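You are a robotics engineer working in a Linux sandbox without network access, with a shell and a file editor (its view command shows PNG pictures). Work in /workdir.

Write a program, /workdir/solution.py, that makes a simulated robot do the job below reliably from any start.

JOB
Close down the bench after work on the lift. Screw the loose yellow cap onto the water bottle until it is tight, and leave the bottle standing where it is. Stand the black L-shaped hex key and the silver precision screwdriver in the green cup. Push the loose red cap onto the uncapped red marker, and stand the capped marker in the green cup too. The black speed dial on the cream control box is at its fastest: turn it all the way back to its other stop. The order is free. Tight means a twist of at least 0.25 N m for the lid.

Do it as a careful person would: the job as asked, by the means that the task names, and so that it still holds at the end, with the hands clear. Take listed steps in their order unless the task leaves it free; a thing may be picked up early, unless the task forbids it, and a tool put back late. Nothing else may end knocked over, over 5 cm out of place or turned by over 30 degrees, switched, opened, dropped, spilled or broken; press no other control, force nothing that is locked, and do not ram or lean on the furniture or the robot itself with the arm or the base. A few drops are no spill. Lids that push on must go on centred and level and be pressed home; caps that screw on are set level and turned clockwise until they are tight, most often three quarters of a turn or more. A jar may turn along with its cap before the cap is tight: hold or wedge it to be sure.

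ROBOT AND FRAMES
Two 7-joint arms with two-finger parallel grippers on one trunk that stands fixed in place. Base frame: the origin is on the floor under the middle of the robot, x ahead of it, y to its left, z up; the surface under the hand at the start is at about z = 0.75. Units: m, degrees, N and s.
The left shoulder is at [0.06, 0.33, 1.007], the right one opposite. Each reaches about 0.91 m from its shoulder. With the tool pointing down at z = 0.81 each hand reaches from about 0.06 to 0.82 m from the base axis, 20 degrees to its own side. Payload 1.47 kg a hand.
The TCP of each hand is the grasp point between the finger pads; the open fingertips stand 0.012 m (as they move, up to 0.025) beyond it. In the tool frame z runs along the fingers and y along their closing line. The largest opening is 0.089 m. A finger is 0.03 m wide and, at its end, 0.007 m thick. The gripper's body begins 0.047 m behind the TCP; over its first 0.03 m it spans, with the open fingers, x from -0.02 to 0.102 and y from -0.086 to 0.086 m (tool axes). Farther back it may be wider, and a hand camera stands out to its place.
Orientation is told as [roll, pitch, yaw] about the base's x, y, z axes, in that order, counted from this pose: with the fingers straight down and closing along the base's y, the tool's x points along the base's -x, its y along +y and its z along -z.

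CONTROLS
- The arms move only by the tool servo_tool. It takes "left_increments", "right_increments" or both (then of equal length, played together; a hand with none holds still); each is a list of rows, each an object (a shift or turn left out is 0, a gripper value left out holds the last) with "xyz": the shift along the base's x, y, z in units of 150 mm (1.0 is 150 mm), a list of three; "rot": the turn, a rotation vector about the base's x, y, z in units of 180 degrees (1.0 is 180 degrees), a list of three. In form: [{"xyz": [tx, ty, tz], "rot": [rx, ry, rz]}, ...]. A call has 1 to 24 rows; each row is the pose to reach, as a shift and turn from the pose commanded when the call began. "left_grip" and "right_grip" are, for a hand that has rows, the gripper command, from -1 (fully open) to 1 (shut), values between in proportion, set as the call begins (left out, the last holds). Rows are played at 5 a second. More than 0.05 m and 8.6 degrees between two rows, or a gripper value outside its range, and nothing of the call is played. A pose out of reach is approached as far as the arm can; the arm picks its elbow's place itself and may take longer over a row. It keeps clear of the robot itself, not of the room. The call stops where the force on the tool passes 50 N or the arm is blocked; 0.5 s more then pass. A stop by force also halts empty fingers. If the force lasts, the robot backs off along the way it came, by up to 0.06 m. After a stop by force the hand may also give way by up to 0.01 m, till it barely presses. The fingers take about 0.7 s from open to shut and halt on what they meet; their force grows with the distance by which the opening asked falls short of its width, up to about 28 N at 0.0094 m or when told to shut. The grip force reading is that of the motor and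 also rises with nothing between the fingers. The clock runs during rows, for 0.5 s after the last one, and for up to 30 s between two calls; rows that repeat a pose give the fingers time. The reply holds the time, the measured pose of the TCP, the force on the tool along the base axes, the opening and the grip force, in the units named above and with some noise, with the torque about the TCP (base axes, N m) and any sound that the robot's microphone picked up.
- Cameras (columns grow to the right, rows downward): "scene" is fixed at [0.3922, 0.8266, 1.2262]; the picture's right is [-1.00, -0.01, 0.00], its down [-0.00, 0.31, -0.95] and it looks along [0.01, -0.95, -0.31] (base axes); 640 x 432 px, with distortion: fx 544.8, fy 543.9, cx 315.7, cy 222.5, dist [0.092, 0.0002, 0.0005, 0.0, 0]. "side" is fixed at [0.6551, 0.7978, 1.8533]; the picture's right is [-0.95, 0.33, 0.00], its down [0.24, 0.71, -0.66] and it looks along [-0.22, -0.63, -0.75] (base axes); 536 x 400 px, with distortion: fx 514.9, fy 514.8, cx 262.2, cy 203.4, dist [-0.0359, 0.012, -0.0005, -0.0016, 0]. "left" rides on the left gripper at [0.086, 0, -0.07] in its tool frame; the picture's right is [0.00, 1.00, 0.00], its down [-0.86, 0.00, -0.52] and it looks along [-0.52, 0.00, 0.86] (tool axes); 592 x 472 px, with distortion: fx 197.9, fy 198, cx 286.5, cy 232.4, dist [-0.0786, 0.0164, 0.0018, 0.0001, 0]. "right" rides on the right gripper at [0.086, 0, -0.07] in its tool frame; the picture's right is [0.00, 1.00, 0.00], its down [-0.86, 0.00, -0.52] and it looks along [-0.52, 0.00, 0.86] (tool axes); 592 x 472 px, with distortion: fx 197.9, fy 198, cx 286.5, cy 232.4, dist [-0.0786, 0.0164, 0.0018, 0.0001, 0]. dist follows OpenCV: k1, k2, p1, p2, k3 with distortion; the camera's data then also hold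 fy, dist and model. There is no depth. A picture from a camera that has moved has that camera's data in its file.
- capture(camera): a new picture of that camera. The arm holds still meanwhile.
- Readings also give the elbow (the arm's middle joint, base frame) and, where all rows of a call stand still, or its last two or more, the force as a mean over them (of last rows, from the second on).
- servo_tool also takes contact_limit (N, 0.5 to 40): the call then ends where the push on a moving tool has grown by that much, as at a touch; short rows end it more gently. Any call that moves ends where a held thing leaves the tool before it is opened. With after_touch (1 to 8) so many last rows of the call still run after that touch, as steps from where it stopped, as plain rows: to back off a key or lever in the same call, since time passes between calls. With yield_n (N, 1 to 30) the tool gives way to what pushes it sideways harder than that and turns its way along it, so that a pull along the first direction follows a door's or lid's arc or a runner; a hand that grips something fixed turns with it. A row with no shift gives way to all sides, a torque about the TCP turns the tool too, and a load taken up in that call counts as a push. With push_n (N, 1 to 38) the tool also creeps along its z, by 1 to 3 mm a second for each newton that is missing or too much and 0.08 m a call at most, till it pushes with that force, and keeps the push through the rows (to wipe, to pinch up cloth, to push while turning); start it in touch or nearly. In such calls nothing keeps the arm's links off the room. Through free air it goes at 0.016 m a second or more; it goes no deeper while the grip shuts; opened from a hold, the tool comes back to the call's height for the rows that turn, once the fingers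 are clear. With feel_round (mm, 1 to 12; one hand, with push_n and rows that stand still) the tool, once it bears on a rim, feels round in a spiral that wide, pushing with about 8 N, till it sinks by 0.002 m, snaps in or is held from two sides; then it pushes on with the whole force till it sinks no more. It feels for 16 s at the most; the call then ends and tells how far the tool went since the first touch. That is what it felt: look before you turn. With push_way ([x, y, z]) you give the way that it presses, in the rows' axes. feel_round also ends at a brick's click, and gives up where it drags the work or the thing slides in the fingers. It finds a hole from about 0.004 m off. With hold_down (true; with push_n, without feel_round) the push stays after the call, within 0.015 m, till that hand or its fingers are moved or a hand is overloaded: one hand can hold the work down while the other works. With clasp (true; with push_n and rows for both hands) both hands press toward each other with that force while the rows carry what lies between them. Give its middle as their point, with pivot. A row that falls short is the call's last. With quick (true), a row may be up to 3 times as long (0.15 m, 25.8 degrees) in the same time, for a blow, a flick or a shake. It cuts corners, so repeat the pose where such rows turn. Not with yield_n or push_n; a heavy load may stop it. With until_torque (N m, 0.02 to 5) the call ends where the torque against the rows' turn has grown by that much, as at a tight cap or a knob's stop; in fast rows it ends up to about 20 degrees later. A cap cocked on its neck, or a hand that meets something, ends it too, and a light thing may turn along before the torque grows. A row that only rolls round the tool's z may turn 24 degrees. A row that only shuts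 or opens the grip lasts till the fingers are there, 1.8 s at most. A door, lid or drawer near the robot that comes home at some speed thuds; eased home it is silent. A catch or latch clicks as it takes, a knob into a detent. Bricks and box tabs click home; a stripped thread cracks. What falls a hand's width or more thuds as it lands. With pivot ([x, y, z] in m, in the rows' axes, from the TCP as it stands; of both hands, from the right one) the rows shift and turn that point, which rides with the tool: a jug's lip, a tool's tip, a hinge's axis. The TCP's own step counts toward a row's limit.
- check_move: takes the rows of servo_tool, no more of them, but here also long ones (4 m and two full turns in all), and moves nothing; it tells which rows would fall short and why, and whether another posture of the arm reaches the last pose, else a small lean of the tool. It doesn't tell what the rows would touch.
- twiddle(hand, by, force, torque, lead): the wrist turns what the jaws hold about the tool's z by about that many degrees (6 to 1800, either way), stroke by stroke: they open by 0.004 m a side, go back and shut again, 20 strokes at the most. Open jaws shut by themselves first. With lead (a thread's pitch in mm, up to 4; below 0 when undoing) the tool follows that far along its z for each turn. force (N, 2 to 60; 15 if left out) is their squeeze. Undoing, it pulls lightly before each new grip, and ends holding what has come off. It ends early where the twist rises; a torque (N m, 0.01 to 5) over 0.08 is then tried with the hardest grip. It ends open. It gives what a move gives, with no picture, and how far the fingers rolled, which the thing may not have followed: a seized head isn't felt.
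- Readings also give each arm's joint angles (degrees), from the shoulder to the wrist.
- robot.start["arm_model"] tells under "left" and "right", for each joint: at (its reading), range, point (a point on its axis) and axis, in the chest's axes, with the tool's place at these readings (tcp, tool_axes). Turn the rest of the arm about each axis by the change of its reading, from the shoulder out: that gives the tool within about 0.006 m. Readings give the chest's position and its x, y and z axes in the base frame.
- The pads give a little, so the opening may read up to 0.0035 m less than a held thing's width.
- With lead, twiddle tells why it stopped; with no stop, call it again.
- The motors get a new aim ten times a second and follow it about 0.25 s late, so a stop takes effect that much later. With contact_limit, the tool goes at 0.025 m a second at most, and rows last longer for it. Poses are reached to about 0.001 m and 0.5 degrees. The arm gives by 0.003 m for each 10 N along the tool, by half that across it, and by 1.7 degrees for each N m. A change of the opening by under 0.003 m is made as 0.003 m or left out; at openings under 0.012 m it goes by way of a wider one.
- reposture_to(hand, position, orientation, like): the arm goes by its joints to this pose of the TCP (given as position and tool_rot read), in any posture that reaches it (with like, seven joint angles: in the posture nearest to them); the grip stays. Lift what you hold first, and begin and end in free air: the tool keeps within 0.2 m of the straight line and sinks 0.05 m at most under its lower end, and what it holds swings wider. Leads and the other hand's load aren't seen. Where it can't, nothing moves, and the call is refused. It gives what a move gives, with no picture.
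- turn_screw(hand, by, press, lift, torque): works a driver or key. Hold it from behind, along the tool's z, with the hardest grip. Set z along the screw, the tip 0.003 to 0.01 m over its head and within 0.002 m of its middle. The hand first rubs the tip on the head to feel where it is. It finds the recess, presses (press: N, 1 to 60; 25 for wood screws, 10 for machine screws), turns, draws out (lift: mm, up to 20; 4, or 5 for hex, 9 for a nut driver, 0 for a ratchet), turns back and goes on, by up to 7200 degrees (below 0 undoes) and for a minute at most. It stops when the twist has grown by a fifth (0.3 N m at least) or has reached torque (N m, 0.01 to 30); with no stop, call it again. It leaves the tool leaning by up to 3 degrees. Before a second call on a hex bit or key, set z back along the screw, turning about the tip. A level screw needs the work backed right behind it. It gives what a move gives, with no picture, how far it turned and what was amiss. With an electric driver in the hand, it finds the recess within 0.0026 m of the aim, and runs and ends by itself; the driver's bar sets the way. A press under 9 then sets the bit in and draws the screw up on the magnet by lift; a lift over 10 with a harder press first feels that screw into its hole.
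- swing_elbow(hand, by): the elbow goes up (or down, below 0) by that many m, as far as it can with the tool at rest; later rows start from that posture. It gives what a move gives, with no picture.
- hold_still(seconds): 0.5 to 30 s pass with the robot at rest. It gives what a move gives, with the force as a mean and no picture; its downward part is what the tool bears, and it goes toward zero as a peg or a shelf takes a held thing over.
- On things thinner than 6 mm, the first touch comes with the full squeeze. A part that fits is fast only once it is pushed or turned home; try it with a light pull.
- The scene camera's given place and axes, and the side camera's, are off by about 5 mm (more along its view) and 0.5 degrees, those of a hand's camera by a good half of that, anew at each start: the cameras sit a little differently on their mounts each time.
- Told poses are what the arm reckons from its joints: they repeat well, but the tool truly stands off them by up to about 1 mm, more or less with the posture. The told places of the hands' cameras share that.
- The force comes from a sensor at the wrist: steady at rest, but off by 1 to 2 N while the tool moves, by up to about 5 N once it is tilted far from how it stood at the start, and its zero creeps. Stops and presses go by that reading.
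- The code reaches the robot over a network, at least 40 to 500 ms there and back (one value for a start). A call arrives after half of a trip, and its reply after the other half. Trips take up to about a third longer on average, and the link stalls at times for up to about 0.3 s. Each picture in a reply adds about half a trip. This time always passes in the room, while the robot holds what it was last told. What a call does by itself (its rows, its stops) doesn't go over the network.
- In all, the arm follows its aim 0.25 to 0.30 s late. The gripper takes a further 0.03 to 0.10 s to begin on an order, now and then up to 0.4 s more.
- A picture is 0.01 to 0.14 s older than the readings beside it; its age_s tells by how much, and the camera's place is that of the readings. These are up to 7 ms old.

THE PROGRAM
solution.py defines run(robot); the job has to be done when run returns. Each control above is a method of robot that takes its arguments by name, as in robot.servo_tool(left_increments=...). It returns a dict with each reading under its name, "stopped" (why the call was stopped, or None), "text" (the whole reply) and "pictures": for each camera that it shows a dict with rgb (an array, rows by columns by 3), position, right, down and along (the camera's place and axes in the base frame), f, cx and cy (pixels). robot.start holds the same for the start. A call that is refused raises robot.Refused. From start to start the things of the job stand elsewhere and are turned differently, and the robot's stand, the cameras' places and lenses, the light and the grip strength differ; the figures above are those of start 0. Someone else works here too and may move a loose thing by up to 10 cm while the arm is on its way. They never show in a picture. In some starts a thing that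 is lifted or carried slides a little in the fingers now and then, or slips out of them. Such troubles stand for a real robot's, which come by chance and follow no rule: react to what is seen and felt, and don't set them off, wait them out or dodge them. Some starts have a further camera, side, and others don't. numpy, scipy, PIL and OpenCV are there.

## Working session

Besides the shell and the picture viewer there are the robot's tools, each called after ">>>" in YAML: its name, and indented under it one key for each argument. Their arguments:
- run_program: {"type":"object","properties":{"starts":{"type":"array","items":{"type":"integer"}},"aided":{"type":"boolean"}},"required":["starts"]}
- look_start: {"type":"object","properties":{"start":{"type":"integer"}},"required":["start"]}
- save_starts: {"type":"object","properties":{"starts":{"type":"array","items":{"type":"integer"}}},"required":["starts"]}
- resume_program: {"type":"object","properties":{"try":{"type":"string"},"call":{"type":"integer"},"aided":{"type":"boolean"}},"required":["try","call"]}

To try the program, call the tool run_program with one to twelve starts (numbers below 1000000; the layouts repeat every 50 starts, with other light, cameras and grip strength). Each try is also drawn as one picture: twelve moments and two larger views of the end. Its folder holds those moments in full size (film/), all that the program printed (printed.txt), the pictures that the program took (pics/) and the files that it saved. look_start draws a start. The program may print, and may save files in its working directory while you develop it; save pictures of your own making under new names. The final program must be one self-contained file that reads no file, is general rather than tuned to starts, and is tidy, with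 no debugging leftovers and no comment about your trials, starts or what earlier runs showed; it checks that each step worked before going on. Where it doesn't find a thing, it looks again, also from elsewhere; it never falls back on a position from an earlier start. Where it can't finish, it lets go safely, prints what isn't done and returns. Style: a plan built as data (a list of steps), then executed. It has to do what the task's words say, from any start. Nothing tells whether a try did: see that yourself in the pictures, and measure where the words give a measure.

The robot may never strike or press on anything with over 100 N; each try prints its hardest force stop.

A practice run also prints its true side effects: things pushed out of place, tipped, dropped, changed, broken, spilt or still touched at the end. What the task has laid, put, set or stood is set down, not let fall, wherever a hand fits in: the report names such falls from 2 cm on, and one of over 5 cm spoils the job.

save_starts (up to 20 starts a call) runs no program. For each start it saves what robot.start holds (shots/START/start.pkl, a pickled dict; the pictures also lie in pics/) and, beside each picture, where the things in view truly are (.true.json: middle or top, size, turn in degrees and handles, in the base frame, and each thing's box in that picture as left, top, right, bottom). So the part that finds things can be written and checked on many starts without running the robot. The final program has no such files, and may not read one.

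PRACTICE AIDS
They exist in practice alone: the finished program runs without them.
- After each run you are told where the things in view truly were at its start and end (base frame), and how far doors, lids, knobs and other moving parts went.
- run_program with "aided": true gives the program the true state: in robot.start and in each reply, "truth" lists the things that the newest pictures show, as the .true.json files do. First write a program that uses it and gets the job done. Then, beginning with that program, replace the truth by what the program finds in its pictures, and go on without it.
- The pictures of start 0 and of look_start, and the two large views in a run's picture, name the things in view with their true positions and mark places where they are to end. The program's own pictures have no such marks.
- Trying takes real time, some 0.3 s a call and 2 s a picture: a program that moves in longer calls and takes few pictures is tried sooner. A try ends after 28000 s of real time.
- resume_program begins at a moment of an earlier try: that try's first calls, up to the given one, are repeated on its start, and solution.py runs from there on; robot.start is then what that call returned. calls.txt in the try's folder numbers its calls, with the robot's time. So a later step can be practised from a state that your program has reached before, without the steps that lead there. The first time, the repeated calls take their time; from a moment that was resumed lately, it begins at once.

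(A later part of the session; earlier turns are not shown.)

```bash
cd /workdir && sed -n 1441,1900p solution.py
```

```text
                    return k
            if not self.get_clear(hand):
                break
        return None

    def park(self, hand):
        if np.linalg.norm(difference(self.rig.pose(hand), PARKED[hand])[0]) > 0.1:
            self.go(hand, shifted(PARKED[hand], np.array([0 * Z, 0.08 * Z, 0.08 * X])))

    def make_way(self, hand, point):
        """Leaves room for the other hand to work at the point. A load stays low, and well over the bench."""
        if hand not in self.held:
            return self.park(hand)
        space, now = self.space(hand), self.rig.pose(hand)
        x, y, spin = self.random.uniform((0.36, -0.1, -180), (0.68, 0.52, 180), (700, 3)).T
        poses = pose(np.stack([x, y * SIDE[hand], 0 * x], -1)) @ turn(Z, spin) @ pose(rotation=now[:3, :3])
        poses = np.concatenate([now[None], shifted(poses, (TABLE + HOVER - space.lowest(poses))[:, None] * Z)])
        lane = np.pad(np.linspace(self.rig.arms[OTHER[hand]].shoulder, point, 8), ((0, 0), (0, 1)))
        arm = np.concatenate([moved_spheres(poses, space.all), space.arm.link_spheres(space.arm.solve(poses)[0])], 1)
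        room = least_gap(arm * (1, 1, 0, 1), lane * (1, 1, 0, 1))
        shift, spin = difference(now, poses)
        merits = (space.merits(poses, 0.03) + 40 * np.minimum(room, 0.2) - 3 * np.linalg.norm(shift, axis=1)
                  - 0.4 * np.linalg.norm(spin, axis=1) - 3 * (inset(self.top, poses[:, :3, 3]) < 0.1))
        if room[0] < 0.18 and merits.argmax() > 0:
            self.go(hand, poses[best_first(merits, 4)])


# ---------------------------------------------------------------- picking up and setting down

@dataclass
class Hold:
    """How a lying thing may be taken: the least, best and most of each measure."""
    along: tuple            # the place on its axis
    lean: tuple             # the fingers' lean toward its free end, degrees
    free_end: float         # 1 or -1: the way along its axis to the end that sticks out of the hand
    roll: float = 12.0


HOLDS = {
    "key": [Hold((0.077, 0.084, 0.087), (36.0, 47.0, 56.0), -1.0, roll=0.0)],
    "screwdriver": [Hold((0.095, 0.109, 0.115), (15.0, 38.0, 50.0), -1.0)],
    "marker": [Hold((0.012, 0.036, 0.052), (-15.0, 10.0, 45.0), 1.0)],
    "capped marker": [Hold((0.008, 0.015, 0.024), (20.0, 42.0, 55.0), 1.0),
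                      Hold((0.111, 0.12, 0.127), (20.0, 42.0, 55.0), -1.0)],
    "cap": [Hold((0.03, 0.037, 0.042), (15.0, 35.0, 55.0), -1.0)],
    "lid": [Hold((0.013, 0.014, 0.015), (50.0, 55.0, 58.0), -1.0, roll=0.0)],
}
UPRIGHT_HOLDS = {"lid": (0.0055, 50.0), "cap": (0.023, 25.0)}       # the fingertips' height, the most lean
PLAY = 0.016                                                        # by which the fingers open wider than a thing
WELL_INSIDE = 0.13                                                  # from the bench's edge, where a load is carried
HOLLOW = 0.2                                                        # the least hollowness of an open end
DRIVER_FRONT, DRIVER_BUTT = 0.095, 0.0172                           # beyond this place its handle is thinner than this


def centred(grip):
    """The grip after the pads have brought the thing's axis into the plane between them."""
    axis, point = grip[:3, 2], at(grip, (0, 0, max(0.0, -grip[:3, 3] @ grip[:3, 2])))
    hinge = unit(np.cross(axis, axis * (1, 0, 1)) + 1e-12)
    return shifted(turned(grip, point, hinge, np.degrees(abs(np.arcsin(axis[1])))), -point[1] * Y)


def awkwardness(T):
    """How far a tool pose is from pointing down with its fingers side by side."""
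    return T[2, 2] + 2 * abs(T[2, 1])


class Handler(Bench):
    """Takes things from the bench and sets them down on it."""

    def __init__(self, robot):
        super().__init__(robot)
        self.given_up = []

    def grasps(self, name, T, anyhow=False, count=500):
        """Tool poses that take the resting thing, and how well each agrees with its hold."""
        random = self.random
        if not SHAPES[name].has_heading(T):
            height, most = UPRIGHT_HOLDS[name]
            lean = random.uniform(-25, 52 if anyhow else most, count) * (random.random(count) < 0.6)
            if T[2, 2] < 0 and not anyhow:
                lean, height = random.uniform(50, 58, count), height - 0.003
            poses = straddle(T[:3, 3], random.uniform(-180, 180, count), lean, 0.0, WIDTHS[name], TABLE + height)
            return poses, -0.05 * abs(lean)
        holds, length = HOLDS[name], np.ptp(SHAPES[name].outline[:, 2])
        if anyhow:
            along = (min(0.012, 0.4 * length), 0.5 * length, min(max(length - 0.008, 0.6 * length), 0.11))
            lean = (0.0, 38.0 * (name == "key"), 8.0 if name == "lid" else 52.0)
            holds = [Hold(along, lean, end, holds[0].roll) for end in (1.0, -1.0)]
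        poses, merits = [], []
        for rank, hold in enumerate(holds):
            along, lean = random.triangular(*hold.along, count), random.uniform(hold.lean[0], hold.lean[2], count)
            roll = hold.roll * random.uniform(-1, 1, count) * (random.random(count) < 0.5)
            poses.append(straddle(T[:3, 3] + along[:, None] * T[:3, 2], bearing(hold.free_end * T[:3, 2]), lean, roll,
                                  WIDTHS[name] + PLAY, TABLE + (0.0018 if name == "key" else 0.003)))
            merits.append(-25 * abs(along - hold.along[1]) - 0.02 * abs(lean - hold.lean[1]) - 0.06 * abs(roll)
                          - 0.5 * rank)
        return np.concatenate(poses), np.concatenate(merits)

    def choose_grasps(self, name, hands, suits=None, anyhow=False, failed=()):
        """Hands and grasps, the best first; suits tells how well a hand and grip serve what comes next."""
        T, choices = self.locate(name), []
        poses, merits = self.grasps(name, T, anyhow)
        for hand in hands:
            space = self.space(hand, [name, OTHER[hand]], WIDTHS[name] + PLAY)
            total = merits + space.merits(poses)
            usable = np.isfinite(total)
            descents = shifted(poses[usable], HOVER * np.arange(0.5, 2.1, 0.5)[:, None, None] * Z)
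            total[usable] += 100 * np.clip(space.hand_gaps(descents).min(0), -0.02, 0.014)
            best = best_first(total, 40)
            for k in best[np.isfinite(space.merits(shifted(poses[best], HOVER * Z)))][::3]:
                later = suits(hand, np.linalg.inv(poses[k]) @ T) if suits else 0.0
                choices.append((total[k] + later - failed.count(hand), hand, poses[k]))
        return [choice[1:] for choice in sorted(choices, key=lambda choice: -choice[0]) if np.isfinite(choice[0])]

    def ease(self, name, hand):
        """How readily the hand gets at the thing: 1 if it has a choice of grasps, less if few or if it gave up."""
        if self.carrier(name):
            return 10.0 if self.carrier(name) == hand else -10.0
        return min(len(self.choose_grasps(name, [hand])), 5) / 5 - self.given_up.count((name, hand))

    def hover_over(self, name, choices):
        """Takes a hand over the thing for one of the grasps; gives the hand and its grip, or None."""
        for hand in dict.fromkeys(hand for hand, _ in choices):
            self.make_way(OTHER[hand], self.things[name][:3, 3])
            grasps = np.array([grasp for h, grasp in choices if h == hand][:5])
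            k = self.go(hand, shifted(grasps, HOVER * Z), WIDTHS[name] + PLAY, lambda k: grasps[k][None])
            if k is not None:
                return hand, np.linalg.inv(grasps[k]) @ self.things[name]
        return None

    def close_in(self, hand, name, grip):
        """Lowers the open fingers round the thing, looking on the way; False if it is no longer there."""
        for height in (0.024, 0.0):
            last, views = self.things[name], [self.look(hand)]
            self.notice_changes(views, name)
            T = self.refit(name, views)
            if T is None or apart(name, last, T) > 0.015:
                return False
            grasp = T @ np.linalg.inv(grip)
            if self.space(hand, [name]).hand_gaps(grasp) < 0.001:
                return False
            self.line(hand, shifted(grasp, (self.rig.pose(hand) - grasp)[2, 3] * Z))
            self.line(hand, shifted(grasp, height * Z), step=0.005 if height else 0.003, contact_limit=4.0)
            if self.rig.pose(hand)[2, 3] > grasp[2, 3] + height + 0.003:
                return False
        return True

    def grip(self, hand, name):
        """Shuts the fingers on the thing between them; opens them again and gives False if it does not feel right."""
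        if name == "key":
            self.fingers(hand, 0.013)
            self.press(hand, -Z, 3.0, rows=8)
        self.fingers(hand, 0.0)
        grip, opening = centred(np.linalg.inv(self.rig.pose(hand)) @ self.things[name]), self.rig.opening(hand)
        wrong_end = name == "screwdriver" and np.linalg.inv(grip)[2, 3] > DRIVER_FRONT and opening > DRIVER_BUTT
        if wrong_end:
            self.things[name] = end_for_end(SHAPES[name], self.things[name])
        if wrong_end or abs(opening - WIDTHS[name]) > min(0.004, 0.4 * WIDTHS[name]):
            self.fingers(hand, WIDTHS[name] + PLAY)
            return False
        self.held[hand] = name, grip
        del self.things[name]
        return True

    def lift_inward(self, hand):
        """Lifts a load from near the bench's edge toward its middle; False if it is well inside, or has no way."""
        outline = apply(self.carried(hand), SHAPES[self.held[hand][0]].outline[::6])
        if inset(self.top, outline).min() > WELL_INSIDE - 0.02:
            return False
        start, space = self.rig.pose(hand), self.space(hand)
        shifts = self.random.uniform((-0.14, -0.14, HOVER), (0.14, 0.14, HOVER), (400, 3))
        low, goals = shifted(start, 0.02 * Z), shifted(start, shifts)
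        from_edge = np.minimum(inset(self.top, outline + shifts[:, None]).min(-1), WELL_INSIDE)
        merits = space.merits(goals, 0.02) + 60 * from_edge - 20 * np.linalg.norm(shifts[:, :2], axis=1)
        for goal in goals[best_first(np.where(from_edge > inset(self.top, outline).min(), merits, -np.inf), 90)[::3]]:
            path = np.array([low, low, *between(low, goal, 0.02), goal])
            if space.is_free(path, 0.01) and self.can_follow(hand, space, path):
                self.play(hand, path)
                return True
        return False

    def find_mouth(self, name, hands):
        """Looks at the ends of a fallen lid or cap and gives its pose the open end at the origin; False if unsure."""
        shape, hollows, views = SHAPES[name], {}, []
        length, lies = shape.outline[:, 2].max(), shape.has_heading(self.locate(name))
        for height, way in ((0.0, -1.0), (length, 1.0)):
            end, outward = at(self.locate(name), height * Z), way * self.things[name][:3, 2]
            wanted = -unit(outward + 0.6 * Z)
            for hand in sorted(hands, key=lambda hand: -SIDE[hand] * end[1]) if outward[2] > -0.9 else []:
                self.make_way(OTHER[hand], end)
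                view = self.watch(hand, end, (-20, 55), (0.06, 0.14), lambda sights: 12 * sights @ wanted)
                if view:
                    views.append(view)
                    if self.refit(name, views) is not None and unit(view.camera[:3, 3] - end) @ outward > 0.4:
                        hollows[way] = hollowness(view, self.things[name], height, WIDTHS[name] / 2)
                    break
        if not hollows or lies != shape.has_heading(self.locate(name)):
            return False
        if hollows.get(1.0, HOLLOW) > hollows.get(-1.0, HOLLOW):
            self.things[name] = end_for_end(shape, self.things[name])
        return True

    def take(self, name, hands, suits=None, anyhow=False, lift=HOVER):
        """Picks a thing up, first setting it right way up or in a better place if need be; gives the hand."""
        free, hands = ([hand for hand in some if hand not in self.held] for some in (HANDS, hands))
        failed, moves = [], 0
        for _ in range(10):
            upset = (name in UPRIGHT_HOLDS and not anyhow
                     and (name in self.fallen or SHAPES[name].has_heading(self.locate(name))))
            if upset and not self.find_mouth(name, free):
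                continue
            upward = self.locate(name)[2, 2]
            righting = upset and upward < (0.5 if name == "lid" else -0.5)
            choices = self.choose_grasps(name, *((free, None) if righting else (hands, suits)), anyhow, failed)
            reached = self.hover_over(name, choices)
            if reached is None and (anyhow or moves == 3):
                break
            if reached is None:
                moves += 1
                self.move_aside(name, free)
                continue
            hand, grip = reached
            taken = self.close_in(hand, name, grip) and self.grip(hand, name)
            if not (taken and lift == HOVER and self.lift_inward(hand)):
                self.shift(hand, (lift if taken else HOVER) * Z, step=0.02)
            if not taken:
                failed.append(hand)
            elif righting:
                self.set_down(hand, SHAPES[name].rests[int(upward < -0.5)])
            else:
                return hand
        self.given_up += [(name, hand) for hand in hands]
        self.look_elsewhere(name)
        raise Trouble(f"found no way to pick up the {name}")

    def move_aside(self, name, hands):
        """Brings a thing to a better place. Upright fingers hold the thin key badly, so it is slid if it can be."""
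        hand = self.take(name, hands, anyhow=True, lift=0.0015 if name == "key" else HOVER)
        if name != "key" or not self.slide(hand):
            self.set_down(hand)

    def good_places(self, hand, rests, costs=0.0):
        """The resting poses for the load that are roomy and from where it is easy to take again, the best first."""
        name, grip = self.held[hand]
        shape, opening = SHAPES[name], WIDTHS[name] + PLAY
        space = self.space(hand, [OTHER[hand]], opening)
        outlines = apply(rests, shape.outline[::6])
        room, from_edge = space.tree.query(outlines + 0.02 * Z)[0].min(-1), inset(self.top, outlines).min(-1)
        merits = (space.merits(rests @ np.linalg.inv(grip)) + 40 * np.minimum(room, 0.11)
                  + 50 * np.minimum(from_edge, 0.1) - costs)
        best = best_first(np.where(from_edge > 0.02, merits, -np.inf), 150)
        grasps, liking = self.grasps(name, rests[0], count=40)
        again = rests[best] @ np.linalg.inv(rests[0]) @ grasps[liking.argmax()]
        merits[best] += np.max([self.space(h, [name, OTHER[h]], opening, loaded=False).merits(again) for h in HANDS]
                               + [np.full(len(best), -3.0)], 0)
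        return rests[best[best_first(merits[best], 30)]]

    def leave_at(self, hand, rest):
        """Lowers the load until it rests, lets go and looks where it is."""
        name, grip = self.held[hand]
        self.line(hand, shifted(rest @ np.linalg.inv(grip), -0.004 * Z), step=0.003, contact_limit=3.0)
        self.things[name] = rest
        self.release(hand, PLAY)
        self.shift(hand, HOVER * Z, step=0.02)
        self.refit(name, [self.look(hand)])

    def slide(self, hand):
        """Takes the load just over the bench to a better place nearby; False if there is no clear way to one."""
        name, grip = self.held[hand]
        start, T, space = self.rig.pose(hand), self.carried(hand), self.space(hand)
        *shift, spin = self.random.uniform((-0.13, -0.13, 0.0, -100), (0.13, 0.13, 0.0, 100), (600, 4)).T
        rests = shifted(turned(T, start[:3, 3], Z, spin), np.transpose(shift) - 0.0015 * Z)
        for rest in self.good_places(hand, rests, 6 * np.linalg.norm(shift, axis=0) + 0.005 * abs(spin)):
            path = between(start, shifted(rest @ np.linalg.inv(grip), 0.0015 * Z), 0.012, 5.0)
            if space.is_free(path, min(0.006, space.hand_gaps(start) - 0.001)) and self.can_follow(hand, space, path):
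                self.play(hand, path)
                self.leave_at(hand, shifted(self.carried(hand), -0.0015 * Z))
                return True
        return False

    def set_down(self, hand, rest=None):
        """Lays the load on a free place in front of the robot; one end first if the hand can't get low enough."""
        name, grip = self.held[hand]
        shape, count = SHAPES[name], 600
        spins = turn(Z, np.arange(0, 360, 5.0) if shape.round else [0.0])
        rests = [T for rest in (shape.rests if rest is None else [rest]) for T in rest @ spins]
        rest = min(rests, key=lambda rest: awkwardness(rest @ np.linalg.inv(grip)))
        moves = (pose(self.random.uniform((0.42, -0.35, 0.0), (0.62, 0.35, 0.0), (count, 3)))
                 @ turn(Z, self.random.uniform(-180, 180, count)))
        rest = shifted(rest, -at(rest, shape.middle) * (1, 1, 0))
        hinge = unit(np.cross(Z, (rest @ np.linalg.inv(grip))[:3, 2]) + 1e-9)
        for tilt in (0.0, 8.0, 16.0, 25.0):
            T = turned(rest, at(rest, shape.middle), hinge, tilt)
            rests = self.good_places(hand, moves @ shifted(T, (TABLE - apply(T, shape.outline)[:, 2].min()) * Z))[:6]
            if len(rests):
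                break
        goals = rests @ np.linalg.inv(grip)
        if len(goals):
            self.make_way(OTHER[hand], goals[0, :3, 3])
        k = self.go(hand, shifted(goals, 0.04 * Z), onward=lambda k: goals[k][None])
        if k is None:
            raise Trouble(f"found no place to set down the {name}")
        self.notice_changes([self.look(hand)])
        self.leave_at(hand, rests[k])
        if tilt:
            self.things.pop(name, None)


# ---------------------------------------------------------------- the job

SNUG, TIGHT, TIGHTEN_TO = 0.2, 0.3, 0.4     # N m on the lid
LEAST_TURN = 100.0                          # a lid that binds within fewer degrees is cocked
GIVE = 0.035                                # by which arms and grips may yield while the cap is pressed home
OVERHANG = 0.095                            # nearer to the cup's axis, what leans out of it is in a hand's way


def inside_cup(spheres):
    """By how much the spheres, in the cup's frame, keep inside its wall where they are below its rim."""
    height = spheres[..., 2] / CUP_HEIGHT
    room = CUP_FOOT - 0.001 + (CUP_RIM - CUP_FOOT) * height - np.linalg.norm(spheres[..., :2], axis=-1)
    return np.where(height < 1, room - spheres[..., 3], 1.0).min(-1)


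def from_cup_wall(spheres):
    height = np.minimum(spheres[..., 2], CUP_HEIGHT)
    beside = CUP_FOOT + (CUP_RIM - CUP_FOOT) * height / CUP_HEIGHT - np.linalg.norm(spheres[..., :2], axis=-1)
    return (np.hypot(beside, spheres[..., 2] - height) - spheres[..., 3]).min(-1)


def standing_in_cup(shape, upward, feet, tops, spins):
    """Poses, in the cup's frame, of a thing that stands on its floor at feet and points to tops at its rim's height."""
    foot = shape.outline[:, 2].max() if upward < 0 else 0.0
    T = frame(feet, upward * (tops + CUP_HEIGHT * Z - feet), X) @ turn(Z, spins) @ pose(-foot * Z)
    return shifted(T, Z * (CUP_FLOOR - apply(T, shape.outline[::3])[..., 2].min(-1, keepdims=True)))


def way_out(name, spots):
    """The shift per metre of rise that draws a thing out of the cup; a round one goes along its axis, off the rim."""
    slopes = spots[..., :3, 2] / spots[..., 2:3, 2]
    at_rim = (spots[..., :3, 3] + slopes * (CUP_HEIGHT - spots[..., 2:3, 3])) * (1, 1, 0)
    too_far = np.maximum(np.linalg.norm(at_rim, axis=-1, keepdims=True) - (CUP_RIM - PEN_RADIUS - 0.009), 0.0)
    return slopes - unit(at_rim) * too_far / CUP_HEIGHT if SHAPES[name].round else Z


class Job(Handler):
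    """The steps of the job. Each can be begun again after a Trouble."""

    def __init__(self, robot):
        super().__init__(robot)
        self.holder, self.tried_holders, self.lid_turn, self.dial, self.snags = None, [], 0.0, -DIAL_SWING, []

    # ---- the bottle

    def over_neck(self, sides):
        """Upright tool poses with the fingers round the lid as it sits on the bottle."""
        height = LID_LOOSE + 0.0045 + fingertip(WIDTHS["lid"])
        return tool(self.things["bottle"][:3, 3] + height * Z, sides)

    def bottle_holds(self, hand, *leave_out):
        """Tool poses that hold the bottle from various sides with the neck in view, and their merits, best first."""
        sides, lean, height = self.random.uniform((0, 85, 0.118), (10, 91, 0.125), (36 * 12, 3)).T
        sides = sides + np.repeat(np.arange(0.0, 360.0, 10.0), 12)
        poses = tool(self.things["bottle"][:3, 3] + height[:, None] * Z, sides, lean) @ pose(-0.007 * Z)
        space, turner = self.space(hand, leave_out, FULL_OPEN, loaded=False), self.rig.arms[OTHER[hand]]
        befores = poses @ pose(-0.075 * Z)
        merits = space.merits(poses) + 0.5 * space.merits(befores) + 0.2 * space.merits(shifted(befores, 0.1 * Z))
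        best = 12 * np.arange(36) + merits.reshape(36, 12).argmax(1)
        poses, merits = poses[best], merits[best]
        turning = self.over_neck(np.arange(-180.0, 180.0, 30.0))
        postures, comfort = turner.solve(turning)
        turning_arm = np.concatenate([turner.link_spheres(postures)[comfort.argmax()],
                                      moved_spheres(turning, gripper_spheres(0.04)[:7]).reshape(-1, 4)])
        links = space.arm.link_spheres(space.arm.solve(poses)[0])
        room, from_base = least_gap(links, turning_arm), least_gap(links, np.r_[turner.shoulder, 0.0][None])
        merits += 15 * np.minimum(room, 0.1) + 10 * np.minimum(from_base, 0.3) + 3 * min(comfort.max(), 0.35)
        best = best_first(np.where((room > 0.02) & (comfort.max() > 0), merits, -np.inf), 8)
        return poses[best], merits[best]

    def hold_bottle(self, hand):
        for _ in range(4):
            last = self.locate("bottle")
            self.make_way(OTHER[hand], last[:3, 3])
            holds = self.bottle_holds(hand)[0]
            befores = holds @ pose(-0.075 * Z)
            k = self.go(hand, shifted(befores, 0.1 * Z), FULL_OPEN, lambda k: np.array([befores[k], holds[k]]))
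            if k is None:
                break
            for goal in (befores[k], holds[k]):
                views = [self.look(hand)]
                self.notice_changes(views, "bottle")
                T = self.refit_bottle(views)
                if T is None or apart("bottle", last, T) > 0.015:
                    break
                if self.line(hand, shifted(goal, (T - last)[:3, 3]), step=0.005, contact_limit=4.0):
                    self.line(hand, befores[k], step=0.02)
                    break
            else:
                self.holder = hand
                self.fingers(hand, 2 * BOTTLE_RADIUS + 0.006)
                self.fingers(hand, 0.0)
                if abs(self.rig.opening(hand) - 2 * BOTTLE_RADIUS) < 0.008:
                    return
                self.free_bottle()
        raise Trouble("found no way to hold the bottle")

    def refit_bottle(self, views):
        """Finds the bottle by its neck where that is near and plain to see, else, if it stands free, by all of it."""
        neck, cleared = SHAPES["neck"], self.without_others(views, "bottle")
        T = refine(neck, self.things["bottle"], cleared, (0.003 * X, 0.003 * Y, 0.001 * Z))
        if match_of(neck, T, cleared) > neck.least_match:
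            self.things["bottle"] = shifted(T, (TABLE - T[2, 3]) * Z)
        elif not self.holder:
            return self.refit("bottle", views)
        return self.things["bottle"]

    def free_bottle(self):
        if self.holder:
            hand, self.holder = self.holder, None
            self.fingers(hand, FULL_OPEN)
            self.line(hand, self.rig.pose(hand) @ pose(-0.075 * Z), step=0.02)

    def seats(self, grip, rise):
        """Tool poses that have the lid level over the neck, turned every way."""
        return (shifted(self.things["bottle"], (BOTTLE_HEIGHT + rise) * Z) @ turn(Z, np.arange(0.0, 360.0, 5.0))
                @ np.linalg.inv(grip))

    def without_ring(self, views):
        return [view.hiding(alike=pieces_of("neck", self.things["bottle"])[:1]) for view in views]

    def look_at_lid(self, hand, and_neck=False):
        views = [self.look(hand), self.look(self.holder)]
        if and_neck:
            self.refit_bottle(views)
        if patches_of(SHAPES["lid"], self.carried(hand), self.without_others(views[1:], "lid", "bottle"), 0.9):
            self.refit_load(hand, [view.unglared("yellow") for view in self.without_ring(views)], "bottle")
        return self.carried(hand)

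    def sits_well(self, lid):
        offset = lid[:3, 3] - self.things["bottle"][:3, 3]
        return np.linalg.norm(offset[:2]) < 0.006 and offset[2] < LID_LOOSE + 0.0025 and lid[2, 2] > 0.993

    def sink_lid(self, hand, reach):
        """Aims the lid at the neck and lowers it, feeling round so many mm if it stands up; True if it sits well."""
        for looks in range(3):
            lid = self.look_at_lid(hand, and_neck=looks == 0)
            level = frame(self.things["bottle"][:3, 3] + (BOTTLE_HEIGHT + 0.003) * Z, Z, lid[:3, 0])
            self.line(hand, level @ np.linalg.inv(self.held[hand][1]), step=0.004, contact_limit=3.0)
            if apart("lid", lid, level) < 0.002:
                break
        self.shift(hand, -0.014 * Z, step=0.0012, contact_limit=3.0)
        if not self.sits_well(self.carried(hand)):
            self.press(hand, -Z, 8.0, feel_round=reach)
        return self.sits_well(self.look_at_lid(hand))

    def seat_lid(self, hand):
        """Sets the held lid level on the neck, turned so that the holder sees it past the fingers, and lets go."""
        seats = self.seats(self.held[hand][1], 0.016)
        across = abs(seats[:, :3, 0] @ self.rig.pose(self.holder)[:3, 1])
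        best = best_first(self.space(hand).merits(seats) - 4 * abs(across - 0.5), 24)[::3]
        there = self.go(hand, seats[best], onward=lambda k: shifted(seats[best[k]], -0.026 * Z)[None]) is not None
```

```bash
cd /workdir && sed -n 1901,2170p solution.py
```

```text
        for reach in (4.0, 5.0, 7.0) if there else ():
            if self.sink_lid(hand, reach):
                self.things["lid"] = self.carried(hand)
                return self.leave_lid(hand)
            self.shift(hand, 0.02 * Z, step=0.004)
        self.free_bottle()
        self.set_down(hand)
        raise Trouble("could not set the lid on the neck")

    def leave_lid(self, hand):
        self.release(hand)
        self.shift(hand, 0.025 * Z)

    def lid_on_neck(self):
        """The lid's pose if the hands see it on the neck, else None."""
        shape, seat = SHAPES["lid in hand"], shifted(self.things["bottle"], LID_LOOSE * Z)
        self.things["lid"] = seat
        views = self.without_ring(self.without_others([self.look(hand) for hand in HANDS], "lid", "bottle"))
        sight = unit(self.rig.pose(self.holder)[:3, 2] * (1, 1, 0))
        self.things["lid"] = refine(shape, seat, views, (0.002 * X, 0.002 * Y, 0.002 * Z), [0.08 * sight])
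        if match_of(shape, self.things["lid"], views) < shape.least_match:
            self.fallen["lid"] = self.things.pop("lid")[:3, 3]
        return self.things.get("lid")

    def grip_lid(self, hand):
        """Shuts the upright fingers on the lid, with the wrist wound back; gives the twist that is read with none."""
        arm, starts = self.rig.arms[hand], self.over_neck(np.arange(-180.0, 180.0, 5.0))
        postures, comfort = arm.solve(starts)
        best = best_first(np.where(comfort > 0.1, -arm.roll * postures[:, 6], -np.inf), 30)[::3]
        k = self.go(hand, shifted(starts[best], 0.025 * Z), WIDTHS["lid"] + 0.012,
                    lambda k: starts[best[k]] @ turn(Z, np.arange(0.0, 130.0, 15.0)))
        if k is None or self.line(hand, starts[best[k]], step=0.005, contact_limit=4.0):
            raise Trouble("found no way to grip the lid on the bottle")
        at_rest = self.rig.moment(hand)[2]
        self.fingers(hand, 0.0)
        if abs(self.rig.opening(hand) - WIDTHS["lid"]) > 0.003:
            raise Trouble("the fingers missed the lid on the bottle")
        return at_rest

    def twist_lid(self, hand, angles, **options):
        T = self.rig.pose(hand)
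        stopped = self.play(hand, turned(T, T[:3, 3], Z, -np.asarray(angles)), **options)
        self.lid_turn -= np.degrees(difference(T, self.rig.pose(hand))[1][2])
        return stopped

    def turn_lid(self, hand, at_rest):
        """Turns the gripped lid clockwise as far as the wrist goes; True if it took the torque before that.

        A stop by torque lets the hand spring back, so the last degrees go in steps, each with the twist read.
        """
        def room():
            return 168 - self.rig.arms[hand].roll * np.degrees(self.rig.joints(hand)[6])

        for _ in range(3):
            if room() < 24:
                return False
            if self.twist_lid(hand, np.arange(8.0, min(161.0, room() - 4), 8.0), push_n=6.0, until_torque=SNUG):
                break
        twists = [0.0]
        while twists[-1] < TIGHTEN_TO and len(twists) < 20 and room() > 0:
            self.twist_lid(hand, [2.0] * 3)
            twists.append(self.rig.moment(hand)[2] - at_rest)
        return twists[-1] >= TIGHT

    def lift_lid(self, hand):
        """Turns a gripped lid that does not sit well back, and takes it off unless its thread holds it."""
        if 0 < self.lid_turn < LEAST_TURN:
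            self.twist_lid(hand, -np.arange(8.0, self.lid_turn + 16, 8.0))
        T = self.rig.pose(hand)
        if self.shift(hand, 0.014 * Z, step=0.001, contact_limit=8.0):
            self.line(hand, T, step=0.002)
            return self.leave_lid(hand)
        self.held[hand], self.lid_turn = ("lid", centred(np.linalg.inv(T) @ self.things.pop("lid"))), 0.0
        self.shift(hand, 0.015 * Z)

    def screw_lid(self, hand):
        """Seats the lid if need be and turns it, stroke by stroke, until it is tight."""
        for _ in range(6):
            if self.carrier("lid"):
                self.seat_lid(hand)
            if self.lid_on_neck() is None:
                raise Trouble("the lid is not on the neck")
            well = self.lid_turn > LEAST_TURN or self.sits_well(self.things["lid"])
            at_rest = self.grip_lid(hand)
            well &= self.rig.opening(hand) < WIDTHS["lid"] + 0.001      # a cocked lid holds the fingers wider
            tight = well and self.turn_lid(hand, at_rest)
            if not well or (tight and self.lid_turn < LEAST_TURN) or (not tight and self.lid_turn > 800):
                self.lift_lid(hand)
                continue
            self.leave_lid(hand)
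            if tight:
                return
        raise Trouble("the lid does not get tight")

    def close_bottle(self):
        self.locate("bottle")
        merits = {hand: self.bottle_holds(hand, "lid", OTHER[hand])[1].max(initial=-np.inf) + 0.7 * SIDE[hand]
                  - 2.0 * (hand in self.held) - 1.5 * self.tried_holders.count(hand) for hand in HANDS}
        holder = max(HANDS, key=merits.get)
        hand = OTHER[holder]
        self.tried_holders.append(holder)
        if holder in self.held:
            self.set_down(holder)
        if "lid" in self.missing():
            self.survey()
        if "lid" in self.things and self.things["lid"][2, 3] < TABLE + 0.1:
            space = self.space(hand, ["lid", holder], WIDTHS["lid"])
            self.take("lid", [hand], lambda _, grip: 0.3 * space.merits(self.seats(grip, 0.0)).max())
        self.hold_bottle(holder)
        self.screw_lid(hand)
        self.join("bottle", "lid", "closed bottle")
        self.free_bottle()

    # ---- the dial

    def dial_strokes(self, hand, count=500):
        """Paths along which the fingers, astride the dial's bar, turn it past its slow stop; the best first."""
        box, random = self.things["box"], self.random
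        lean, back = random.uniform(-15, 52, count), random.choice((0.0, 180.0), count, p=(0.8, 0.2))
        first, last = random.uniform(-22, 22, (2, count)) * random.choice((0.0, 0.5, 1.0), count)
        part, rolls = np.linspace(0, 1, 22)[:, None], np.maximum(abs(first), abs(last))
        sides = bearing(box[:3, 0]) + self.dial + part * (DIAL_SWING + 13 - self.dial) + back
        paths = np.swapaxes(straddle(at(box, (0, 0, DIAL_TOP - 0.005)), sides, lean, first + part * (last - first),
                                     0.018, TABLE + DIAL_TOP - 0.0125), 0, 1)
        space = self.space(hand, [OTHER[hand]], 0.02)
        merits = -0.08 * rolls - 0.01 * abs(lean - 15) - back / 180
        for k, rise in ((0, 0.0), (7, 0.0), (14, 0.0), (-1, 0.0), (0, 0.04), (-1, 0.04)):
            usable = np.isfinite(merits)
            merits[usable] += space.merits(shifted(paths[usable, k], rise * Z), 0.003) / 6
        best = best_first(merits, 6)
        return paths[best], merits[best], rolls[best]

    def read_dial(self, hand):
        """Looks at the box from where the hand is; False if it is not where it was or the dial can't be read."""
        last, view = self.things["box"], self.look(hand)
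        box = self.refit("box", [view])
        angle = None if box is None else dial_angle(box, view)
        self.dial = self.dial if angle is None else angle
        return angle is not None and np.linalg.norm((box - last)[:3, 3]) < 0.012

    def turn_dial(self):
        for _ in range(4):
            last = self.locate("box")
            hand, (paths, _, rolls) = max(((hand, self.dial_strokes(hand)) for hand in HANDS),
                                          key=lambda choice: max(choice[1][1], default=-np.inf))
            self.make_way(OTHER[hand], last[:3, 3])
            k = self.go(hand, shifted(paths[:, 0], 0.04 * Z), 0.03,
                        lambda k: np.array([*paths[k], shifted(paths[k, -1], 0.04 * Z)]))
            if k is None:
                break
            planned = self.dial
            if not self.read_dial(hand) or abs(self.dial - planned) > 10:
                continue
            path, roll = self.things["box"] @ np.linalg.inv(last) @ paths[k], np.radians(rolls[k])
            self.line(hand, shifted(path[0], 0.02 * Z), 0.02)
            if not self.line(hand, path[0], step=0.003, contact_limit=3.0):
                self.fingers(hand, DIAL_WIDTH * np.cos(roll) + 0.011 * np.sin(roll) + 0.0015)
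                self.play(hand, path[1:], until_torque=0.3)
                self.release(hand, 0.011)
            self.shift(hand, 0.04 * Z)
            self.fingers(hand, 0.04)
            if self.read_dial(hand) and self.dial > DIAL_SWING - 7:
                return
        raise Trouble("the dial did not get to its slow stop")

    # ---- the marker

    def meetings(self, marker_hand, cap_hand, count=2500):
        """Poses of the two hands, low over bare bench, with the cap home on the marker; the best first."""
        grips = [np.linalg.inv(self.held[hand][1]) for hand in (marker_hand, cap_hand)]
        side, rise, spin, askew = self.random.uniform((15, 5, -180, -25), (165, 70, 180, 25), (count, 4)).T
        axes = (turn(Z, side * SIDE[cap_hand]) @ turn(Y, -rise))[:, :3, 0]
        points = self.random.uniform((0.42, -0.28, 0.86), (0.62, 0.28, 1.1), (count, 3))
        joint = frame(points, axes, X)
        cameras = [bearing(at(grip, self.mounts[marker_hand][:3, 3])) for grip in grips]
        quarter = cameras[0] - cameras[1] + self.random.choice((-90.0, 90.0), count) + askew
        markers = joint @ turn(Z, spin) @ pose(-BARREL_END * Z) @ grips[0]
        caps = joint @ turn(Z, spin + quarter) @ grips[1]
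        merits = -0.02 * abs(askew) - 8 * points[:, 2] - 1.5 * markers[:, 2, 2] - 2 * (inset(self.top, points) < 0.14)
        for name in set(TALL) & set(self.things):
            merits += 15 * np.minimum(np.linalg.norm((points - self.things[name][:3, 3])[:, :2], axis=1), 0.13)
        for hand, poses in ((marker_hand, markers), (marker_hand, markers @ pose(-0.06 * Z)), (cap_hand, caps),
                            (cap_hand, caps @ pose(-0.06 * Z)), (cap_hand, shifted(caps, 0.05 * axes)),
                            (cap_hand, shifted(caps, -GIVE * axes))):
            usable = np.isfinite(merits)
            merits[usable] += self.space(hand, [OTHER[hand], "marker", "cap"]).merits(poses[usable], 0.035) * 0.5
        best = best_first(merits, 60)
        if len(best):
            arms = [np.concatenate([moved_spheres(poses[best], gripper_spheres(WIDTHS["cap"])),
                                    self.rig.arms[hand].link_spheres(self.rig.arms[hand].solve(poses[best])[0])], 1)
                    for hand, poses in ((marker_hand, markers), (cap_hand, caps))]
            room = least_gap(*arms)
            merits[best] += np.where(room > 0.008, 100 * np.minimum(room, 0.025), -np.inf)
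        best = best[best_first(merits[best], 5)]
        return markers[best], caps[best], axes[best]

    def look_at_cap(self, marker_hand, cap_hand, afresh):
        """The poses of marker and cap. Each hand's view tells how far the cap's mouth is beside the marker's neck."""
        views = [self.look(marker_hand), self.look(cap_hand)]
        for hand, name in ((marker_hand, "marker"), (cap_hand, "cap")):
            clear = self.without_others(views, name)
            if afresh or match_of(SHAPES[name], self.carried(hand), clear) < 0.6:
                if self.refit_load(hand, views) < 0.7 * SHAPES[name].least_match:
                    raise Trouble(f"the {name} is not to be seen in the hand")
        marker, cap = self.carried(marker_hand), self.carried(cap_hand)
        asides = np.array([unit(np.cross(marker[:3, 2], cap[:3, 3] - view.camera[:3, 3])) for view in views])
        offsets = [(seen_aside(view, cap, (0.002, 0.008), PEN_RADIUS, aside),
                    seen_aside(view, marker, (0.096, 0.106), NECK_RADIUS, aside)) for view, aside in zip(views, asides)]
        offsets = [0.0 if None in pair else pair[0] - pair[1] for pair in offsets]
        return marker, shifted(cap, np.linalg.pinv(asides, 0.2) @ offsets)

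    def can_push(self, hand, start, stroke):
        """Whether the cap's hand and arm keep clear on the stroke home, on past it, and as they draw back after it."""
        home = shifted(start, stroke)
        path = np.array([*between(start, shifted(home, GIVE * unit(stroke)), 0.018), home @ pose(-0.06 * Z)])
        space = self.space(hand, [OTHER[hand], "marker"])
        return (space.hand_gaps(np.array([start, *path])).min() > 0.008
                and space.passage(self.rig.joints(hand), start[None], path) is not None
                and self.space(hand, ["marker"], loaded=False).hand_gaps(home) > 0.0)

    def aim_cap(self, marker_hand, cap_hand):
        """Holds the cap in line with the marker, its mouth a little before the tip."""
        for looks in range(6):
            marker, cap = self.look_at_cap(marker_hand, cap_hand, afresh=looks == 0)
            aimed = frame(at(marker, (0, 0, MARKER_LENGTH + 0.007)), marker[:3, 2], cap[:3, 0])
            goal = aimed @ np.linalg.inv(cap) @ self.rig.pose(cap_hand)
            if not self.can_push(cap_hand, goal, at(marker, (0, 0, BARREL_END)) - aimed[:3, 3]):
                raise Trouble("as they now sit in the fingers, cap and marker can't meet here")
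            self.line(cap_hand, goal, step=0.01)
            if looks and np.linalg.norm(np.cross((aimed - cap)[:3, 3], marker[:3, 2])) < 0.0007:
                break

    def cap_gap(self, marker_hand, cap_hand):
        """How far the cap has yet to go."""
        return (np.linalg.inv(self.carried(marker_hand)) @ self.carried(cap_hand))[2, 3] - BARREL_END

    def push_cap(self, marker_hand, cap_hand, feel):
        """Slides the cap over the neck, feeling for it if so told, and presses it; True if it has gone home."""
        way = -self.carried(marker_hand)[:3, 2]
        self.rig.heard = ""
        self.shift(cap_hand, (self.cap_gap(marker_hand, cap_hand) + 0.003) * way, step=0.002, contact_limit=4.0)
        if feel and self.cap_gap(marker_hand, cap_hand) > 0.013:
            self.press(cap_hand, way, 8.0, feel_round=3.0)
        if self.cap_gap(marker_hand, cap_hand) > 0.013:
            return False
        for force in (22.0, 32.0):
            if "snap" not in self.rig.heard:
                self.press(cap_hand, way, force, rows=10)
        self.press(cap_hand, way, 4.0, rows=6)
        if "snap" not in self.rig.heard:
            self.look_at_cap(marker_hand, cap_hand, afresh=True)
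        return "snap" in self.rig.heard or self.cap_gap(marker_hand, cap_hand) < 0.0

    def take_marker_and_cap(self):
        """Gives the hands that hold them. One that is hard to get at is taken first, while the other hand can help."""
        places = {name: self.poses()[name] if self.carrier(name) else self.locate(name) for name in ("marker", "cap")}
        nearer = "left" if places["cap"][1, 3] > places["marker"][1, 3] else "right"
        ease = {(name, hand): self.ease(name, hand) for name in places for hand in HANDS}
        cap_hand = max(HANDS, key=lambda hand: ease["cap", hand] + ease["marker", OTHER[hand]] + 0.3 * (hand == nearer))
        for name, hand in sorted((("marker", OTHER[cap_hand]), ("cap", cap_hand)), key=ease.get):
            if not self.carrier(name):
                self.take(name, [hand])
        return OTHER[cap_hand], cap_hand

    def cap_marker(self):
        marker_hand, cap_hand = self.take_marker_and_cap()
        markers, caps, axes = self.meetings(marker_hand, cap_hand)
        if len(markers):
            self.make_way(cap_hand, markers[0, :3, 3])
        k = self.go(marker_hand, markers)
```

```bash
cd /workdir && sed -n 2171,2431p solution.py
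```

```text
        if k is None or self.go(cap_hand, shifted(caps[[k]], 0.06 * axes[k]), onward=lambda _: caps[[k]]) is None:
            raise Trouble("found no way to bring cap and marker together")
        for tries in range(4):
            self.aim_cap(marker_hand, cap_hand)
            if self.push_cap(marker_hand, cap_hand, feel=tries > 0):
                return self.keep_capped_marker(marker_hand, cap_hand)
            back = 0.042 - self.cap_gap(marker_hand, cap_hand)
            self.shift(cap_hand, back * self.carried(marker_hand)[:3, 2], step=0.01)
        raise Trouble("the cap does not go home")

    def keep_capped_marker(self, marker_hand, cap_hand):
        """Lets go with the hand whose grip is in doubt, else with the one that has the worse way to the cup."""
        views = [self.look(marker_hand), self.look(cap_hand)]
        seen = {hand: self.refit_load(hand, views) > 0.35 for hand in (marker_hand, cap_hand)}
        grips = {marker_hand: self.held[marker_hand][1], cap_hand: self.held[cap_hand][1] @ pose(-BARREL_END * Z)}
        merits = {hand: self.cup_merit("capped marker", hand, grips[hand]) for hand in HANDS if "cup" in self.things}
        keeper = max(HANDS, key=lambda hand: (seen[hand], max(merits.get(hand, 0.0), -10.0) + (hand == cap_hand)))
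        self.join("marker", "cap", "capped marker")
        self.held = {keeper: ("capped marker", grips[keeper])}
        self.release(OTHER[keeper], 0.02)
        self.line(OTHER[keeper], self.rig.pose(OTHER[keeper]) @ pose(-0.06 * Z), step=0.02)

    # ---- the cup

    def clear_round_cup(self):
        """Moves marker and cap away from where the screwdriver may come to lean over them."""
        self.let_go()
        for name in ("marker", "cap") if "cap" in self.loose else ():
            if np.linalg.norm((at(self.locate(name), 0.03 * Z) - self.locate("cup")[:3, 3])[:2]) < OVERHANG:
                self.move_aside(name, HANDS)

    def cup_spots(self, name, grip, short):
        """Poses, in the cup's frame, in which the thing leans toward the wall and the hand keeps clear of it."""
        shape, hand, count = SHAPES[name], gripper_spheres(WIDTHS[name] + 0.01), 4000
        upward = 1.0 if np.linalg.inv(grip)[2, 3] > shape.middle[2] else -1.0
        fall, foot, spin, *sides = self.random.uniform((0.004, 0, 0, 0, 0), (0.025, 1, 360, 360, 360), (count, 5)).T
        feet = heading(sides[0]) * 0.02 * np.sqrt(foot)[:, None]
        tops = heading(sides[1]) * (CUP_RIM - WIDTHS[name] / 2 - fall)[:, None]
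        spots = standing_in_cup(shape, upward, feet, tops, spin)
        tilt = np.degrees(np.arccos(abs(spots[:, 2, 2])))
        room, spots = inside_cup(moved_spheres(spots, shape.spheres[::2])), shifted(spots, short * Z)
        fits = np.flatnonzero((tilt > 4) & (tilt < 22) & (room > 0.003))
        tools = spots[fits] @ np.linalg.inv(grip)
        gaps, liking = from_cup_wall(moved_spheres(tools, hand)), (np.sqrt(foot) - 0.03 * tilt - 50 * fall)[fits]
        merits = liking + 150 * np.minimum(gaps, 0.012) + 60 * np.minimum(room[fits], 0.007) - tools[:, 2, 2]
        best = best_first(np.where(gaps > 0.004, merits + self.random.random(len(gaps)), -np.inf), 40)
        spots = turn(Z, self.random.uniform(0, 15, (len(best), 1)) + np.arange(0, 360, 15)) @ spots[fits[best], None]
        spots, merits = spots.reshape(-1, 4, 4), np.repeat(liking[best], 24) - 150 * short
        way = [moved_spheres(shifted(spots, rise * way_out(name, spots)), shape.spheres[::2])
               for rise in np.arange(0, 0.16, 0.02)]
        for inside in self.snags + [moved_spheres(T, SHAPES[other].spheres[::2]) for other, T in self.in_cup.items()]:
            gaps = np.min([least_gap(spheres, inside[inside[:, 2] > 0.012]) for spheres in way], 0)
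            merits += 150 * np.minimum(gaps, 0.008) - 2 * (gaps < 0.001)
        return spots, merits

    def cup_goals(self, name, hand, grip):
        """Tool poses that stand the thing in the cup, or as nearly as the hand fits in, and the merit of each."""
        cup = self.locate("cup")
        own = ["marker", "cap", name] if name == "capped marker" else [name]
        space = self.space(hand, own + [OTHER[hand]], WIDTHS[name] + 0.01, loaded=False, doubt=0.0)
        for short in (0.0, 0.01, 0.035)[:2 + any(WIDTHS[other] > WIDTHS[name] for other in self.in_cup)]:
            spots, merits = self.cup_spots(name, grip, short)
            goals = cup @ spots @ np.linalg.inv(grip)
            merits += space.merits(goals)
            usable = np.isfinite(merits)
            merits[usable] += 0.3 * space.merits(self.drawn_out(name, goals[usable], grip, self.cup_lift()))
            if np.isfinite(merits).any():
                break
        return goals, merits

    def cup_merit(self, name, hand, grip):
        return self.cup_goals(name, hand, grip)[1].max(initial=-np.inf)

    def cup_lift(self):
        """From how far above its place a thing is lowered."""
        tops = [apply(T, SHAPES[name].outline)[:, 2].max() for name, T in self.in_cup.items()]
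        return 0.018 + max([CUP_HEIGHT] + tops)

    def drawn_out(self, name, tools, grip, rise):
        return shifted(tools, rise * way_out(name, np.linalg.inv(self.things["cup"]) @ tools @ grip))

    def aim_over_cup(self, hand):
        """Brings the load over the cup and looks at both, from the side too; gives the pose that stands it, or None."""
        name, lift = self.held[hand][0], self.cup_lift()
        for _ in range(4):
            goals, merits = self.cup_goals(name, hand, self.held[hand][1])
            goals = goals[best_first(merits, 18)[::3]]
            hovers = self.drawn_out(name, goals, self.held[hand][1], lift)
            self.make_way(OTHER[hand], self.things["cup"][:3, 3])
            k = self.go(hand, hovers, onward=lambda k: between(hovers[k], goals[k]))
            if k is None:
                return None
            spot = np.linalg.inv(self.things["cup"]) @ goals[k] @ self.held[hand][1]
            views = [self.look(hand)]
            self.notice_changes(views, "cup")
            if OTHER[hand] not in self.held:
                view = self.watch(OTHER[hand], at(self.carried(hand), SHAPES[name].middle), (25, 60), (0.14, 0.28),
                                  lambda sights: 2.5 * abs(sights @ goals[k, :3, 1]))
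                views += [view] if view else []
            self.refit_load(hand, views, "cup")
            if self.refit("cup", views) is not None:
                goal = self.things["cup"] @ spot @ np.linalg.inv(self.held[hand][1])
                space = self.space(hand, opening=WIDTHS[name] + 0.01, loaded=False, doubt=0.0)
                hover = self.drawn_out(name, goal, self.held[hand][1], lift)
                path = np.array([*between(self.rig.pose(hand), hover, 0.02), *between(hover, goal, 0.02)])
                if (space.hand_gaps(goal) > 0.002 and np.linalg.norm((goal - goals[k])[:3, 3]) < 0.02
                        and self.can_follow(hand, space, path)):
                    self.line(hand, hover, step=0.02)
                    return goal
        raise Trouble("could not take aim at the cup")

    def fell_into_cup(self, name):
        """Whether a thing that fell near the cup is seen in it."""
        return (name in self.fallen and np.linalg.norm((self.fallen[name] - self.locate("cup")[:3, 3])[:2]) < 0.15
                and name in self.look_into_cup("left", name))

    def stand_in_cup(self, name):
        if name in self.missing():
            self.survey()
            if name in self.missing() and self.fell_into_cup(name):
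                return
        for _ in range(4):
            hand = self.carrier(name) or self.take(name, HANDS, lambda hand, grip: self.cup_merit(name, hand, grip))
            goal = self.aim_over_cup(hand)
            if goal is None:
                self.set_down(hand)
                continue
            hover, cup = self.rig.pose(hand), self.things["cup"]
            nearly = self.drawn_out(name, goal, self.held[hand][1], 0.015)
            if not self.line(hand, nearly, step=0.005, contact_limit=3.0):
                self.line(hand, shifted(goal, -0.004 * Z), step=0.0015, contact_limit=2.0)
            spot = np.linalg.inv(cup) @ self.carried(hand)
            foot = min(moved_spheres(spot, SHAPES[name].spheres), key=lambda sphere: sphere[2])
            arrived = foot[2] - foot[3] < CUP_FLOOR + 0.016 or self.rig.pose(hand)[2, 3] < goal[2, 3] + 0.002
            if arrived and match_of(SHAPES["cup"], cup, self.without_others([self.look(hand)], "cup")) > 0.62:
                self.in_cup[name], self.snags = spot, []
                self.release(hand, 0.01)
                self.line(hand, hover, step=0.02)
                return self.check_in_cup(name, hand)
            self.snags += [] if arrived else [foot[None]]
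            self.line(hand, hover, step=0.02)
        raise Trouble(f"the {name} does not go down into the cup")

    def find_in_cup(self, name, view, evidence, upward):
        """The pose, in the cup's frame, upright or against the wall, that explains the most evidence; how surely."""
        shape, cup, last = SHAPES[name], self.things["cup"], self.in_cup.get(name)
        limits = np.array([CUP_FOOT, CUP_FOOT, CUP_RIM, CUP_RIM, 180.0])
        tried = self.random.uniform(-limits, limits, (30000, 5))
        tried[::20, 2:4] = tried[::20, :2]
        for spread in (0.2, 0.12, 0.07, 0.04, 0.02):
            feet, tops = (np.pad(tried[:, k:k + 2], ((0, 0), (0, 1))) for k in (0, 2))
            poses = standing_in_cup(shape, upward, feet, tops, tried[:, 4])
            spheres = moved_spheres(poses, shape.spheres[::2])
            leans = inside_cup(np.where(spheres[..., 2:3] > 0.05, spheres, 1.0)) < 0.005
            upright = (abs(poses[:, 2, 2]) > 0.998) & shape.round
            fits = np.flatnonzero((leans | upright) & (inside_cup(spheres) > -0.003))[:3000]
            gains, sizes = explained(shape, cup @ poses[fits], view, evidence[[int(name != "key"), 2]])
            moved = 0.0 if last is None else np.linalg.norm(
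                spheres[fits] - moved_spheres(last, shape.spheres[::2]), axis=-1).mean(-1)
            best = np.argsort(2000 * np.minimum(moved, 0.015) - gains)[:12]
            kept = tried[fits[best]]
            tried = np.concatenate([kept, self.random.normal(np.repeat(kept, 40, 0), spread * limits)])
        return gains[best[0]] / (sizes[best[0]] + 100), poses[fits[best[0]]]

    def look_into_cup(self, hand, *sought):
        """Finds how the things in the cup stand now, the thick ones first; gives the names of those that it sees."""
        mouth = at(self.locate("cup"), (0, 0, CUP_HEIGHT))
        self.make_way(OTHER[hand], mouth)
        view = self.watch(hand, mouth, (10, 35), (0.09, 0.16), lambda sights: -12 * sights[:, 2]) or self.look(hand)
        names, seen = sorted({*self.in_cup, *sought}, key=WIDTHS.get, reverse=True), []
        if self.refit("cup", [view]) is None:
            return seen
        evidence = cup_evidence(self.without_others([view], "cup", *names)[0], self.things["cup"])
        for name in names:
            upwards = [np.sign(self.in_cup[name][2, 2])] if name in self.in_cup else [1.0, -1.0]
            sureness, T = max((self.find_in_cup(name, view, evidence, upward) for upward in upwards),
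                              key=lambda fit: fit[0])
            if sureness > (0.25 if name in self.in_cup else 0.35):
                self.in_cup[name] = T
                seen.append(name)
                evidence *= 1 - cv2.dilate(view.cover(pieces_of(name, self.things["cup"] @ T)), np.ones((7, 7)))
        return seen

    def check_in_cup(self, name, hand):
        """Makes sure of a thing that was let go in the cup: it is seen in there, or else nowhere round the cup."""
        if name not in self.look_into_cup(hand):
            spot = self.in_cup.pop(name)
            self.survey()
            if name in self.things or "cup" not in self.things:
                raise Trouble(f"the {name} is not in the cup")
            self.in_cup[name] = spot

    # ---- between the steps

    def recover(self):
        """Opens the fingers that carry nothing and lets go of the bottle; frees both hands to look for a lost thing."""
        for hand in HANDS:
            if hand not in self.held and hand != self.holder and self.rig.opening(hand) < 0.04:
                self.release(hand)
        if self.holder and not self.carrier("lid"):
            self.lid_on_neck()
        self.free_bottle()
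        if self.lost:
            self.let_go()

    def let_go(self):
        for hand in list(self.held):
            self.set_down(hand)

    def withdraw(self):
        for hand in HANDS:
            self.park(hand)


@dataclass
class Step:
    title: str
    action: str
    arguments: tuple = ()
    after: str = ""


PLAN = [
    Step("screw the lid onto the bottle", "close_bottle"),
    Step("turn the speed dial to slow", "turn_dial"),
    Step("stand the hex key in the cup", "stand_in_cup", ("key",)),
    Step("make room round the cup", "clear_round_cup"),
    Step("stand the screwdriver in the cup", "stand_in_cup", ("screwdriver",)),
    Step("push the cap onto the marker", "cap_marker"),
    Step("stand the marker in the cup", "stand_in_cup", ("capped marker",), after="push the cap onto the marker"),
]
PASSES, ATTEMPTS = 3, 4     # through the plan, and at each step that is not done in a pass


def attempt(title, action, *arguments):
    try:
        action(*arguments)
        return True
    except Trouble as trouble:
        print(f"{title}: {trouble}")
    except (ArithmeticError, LookupError, TypeError, ValueError, cv2.error) as error:
        print(f"{title}: could not be worked out ({error!r})")
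    return False


def run(robot):
    job, done = Job(robot), set()
    attempt("look over the bench", job.survey)
    for step in PLAN * PASSES:
        if step.title in done or (step.after and step.after not in done):
            continue
        for _ in range(ATTEMPTS):
            if attempt(step.title, getattr(job, step.action), *step.arguments):
                done.add(step.title)
                break
            attempt("get free", job.recover)
        else:
            attempt("let go", job.let_go)
    attempt("withdraw", job.withdraw)
    for step in PLAN:
        print(("done: " if step.title in done else "NOT done: ") + step.title)
```

```bash
cd /workdir && cp solution.py dev/final_candidate_2.py && grep -c truth solution.py; python -m pyflakes solution.py 2>&1 | head
```

```text
0
python3.13: No module named pyflakes
```

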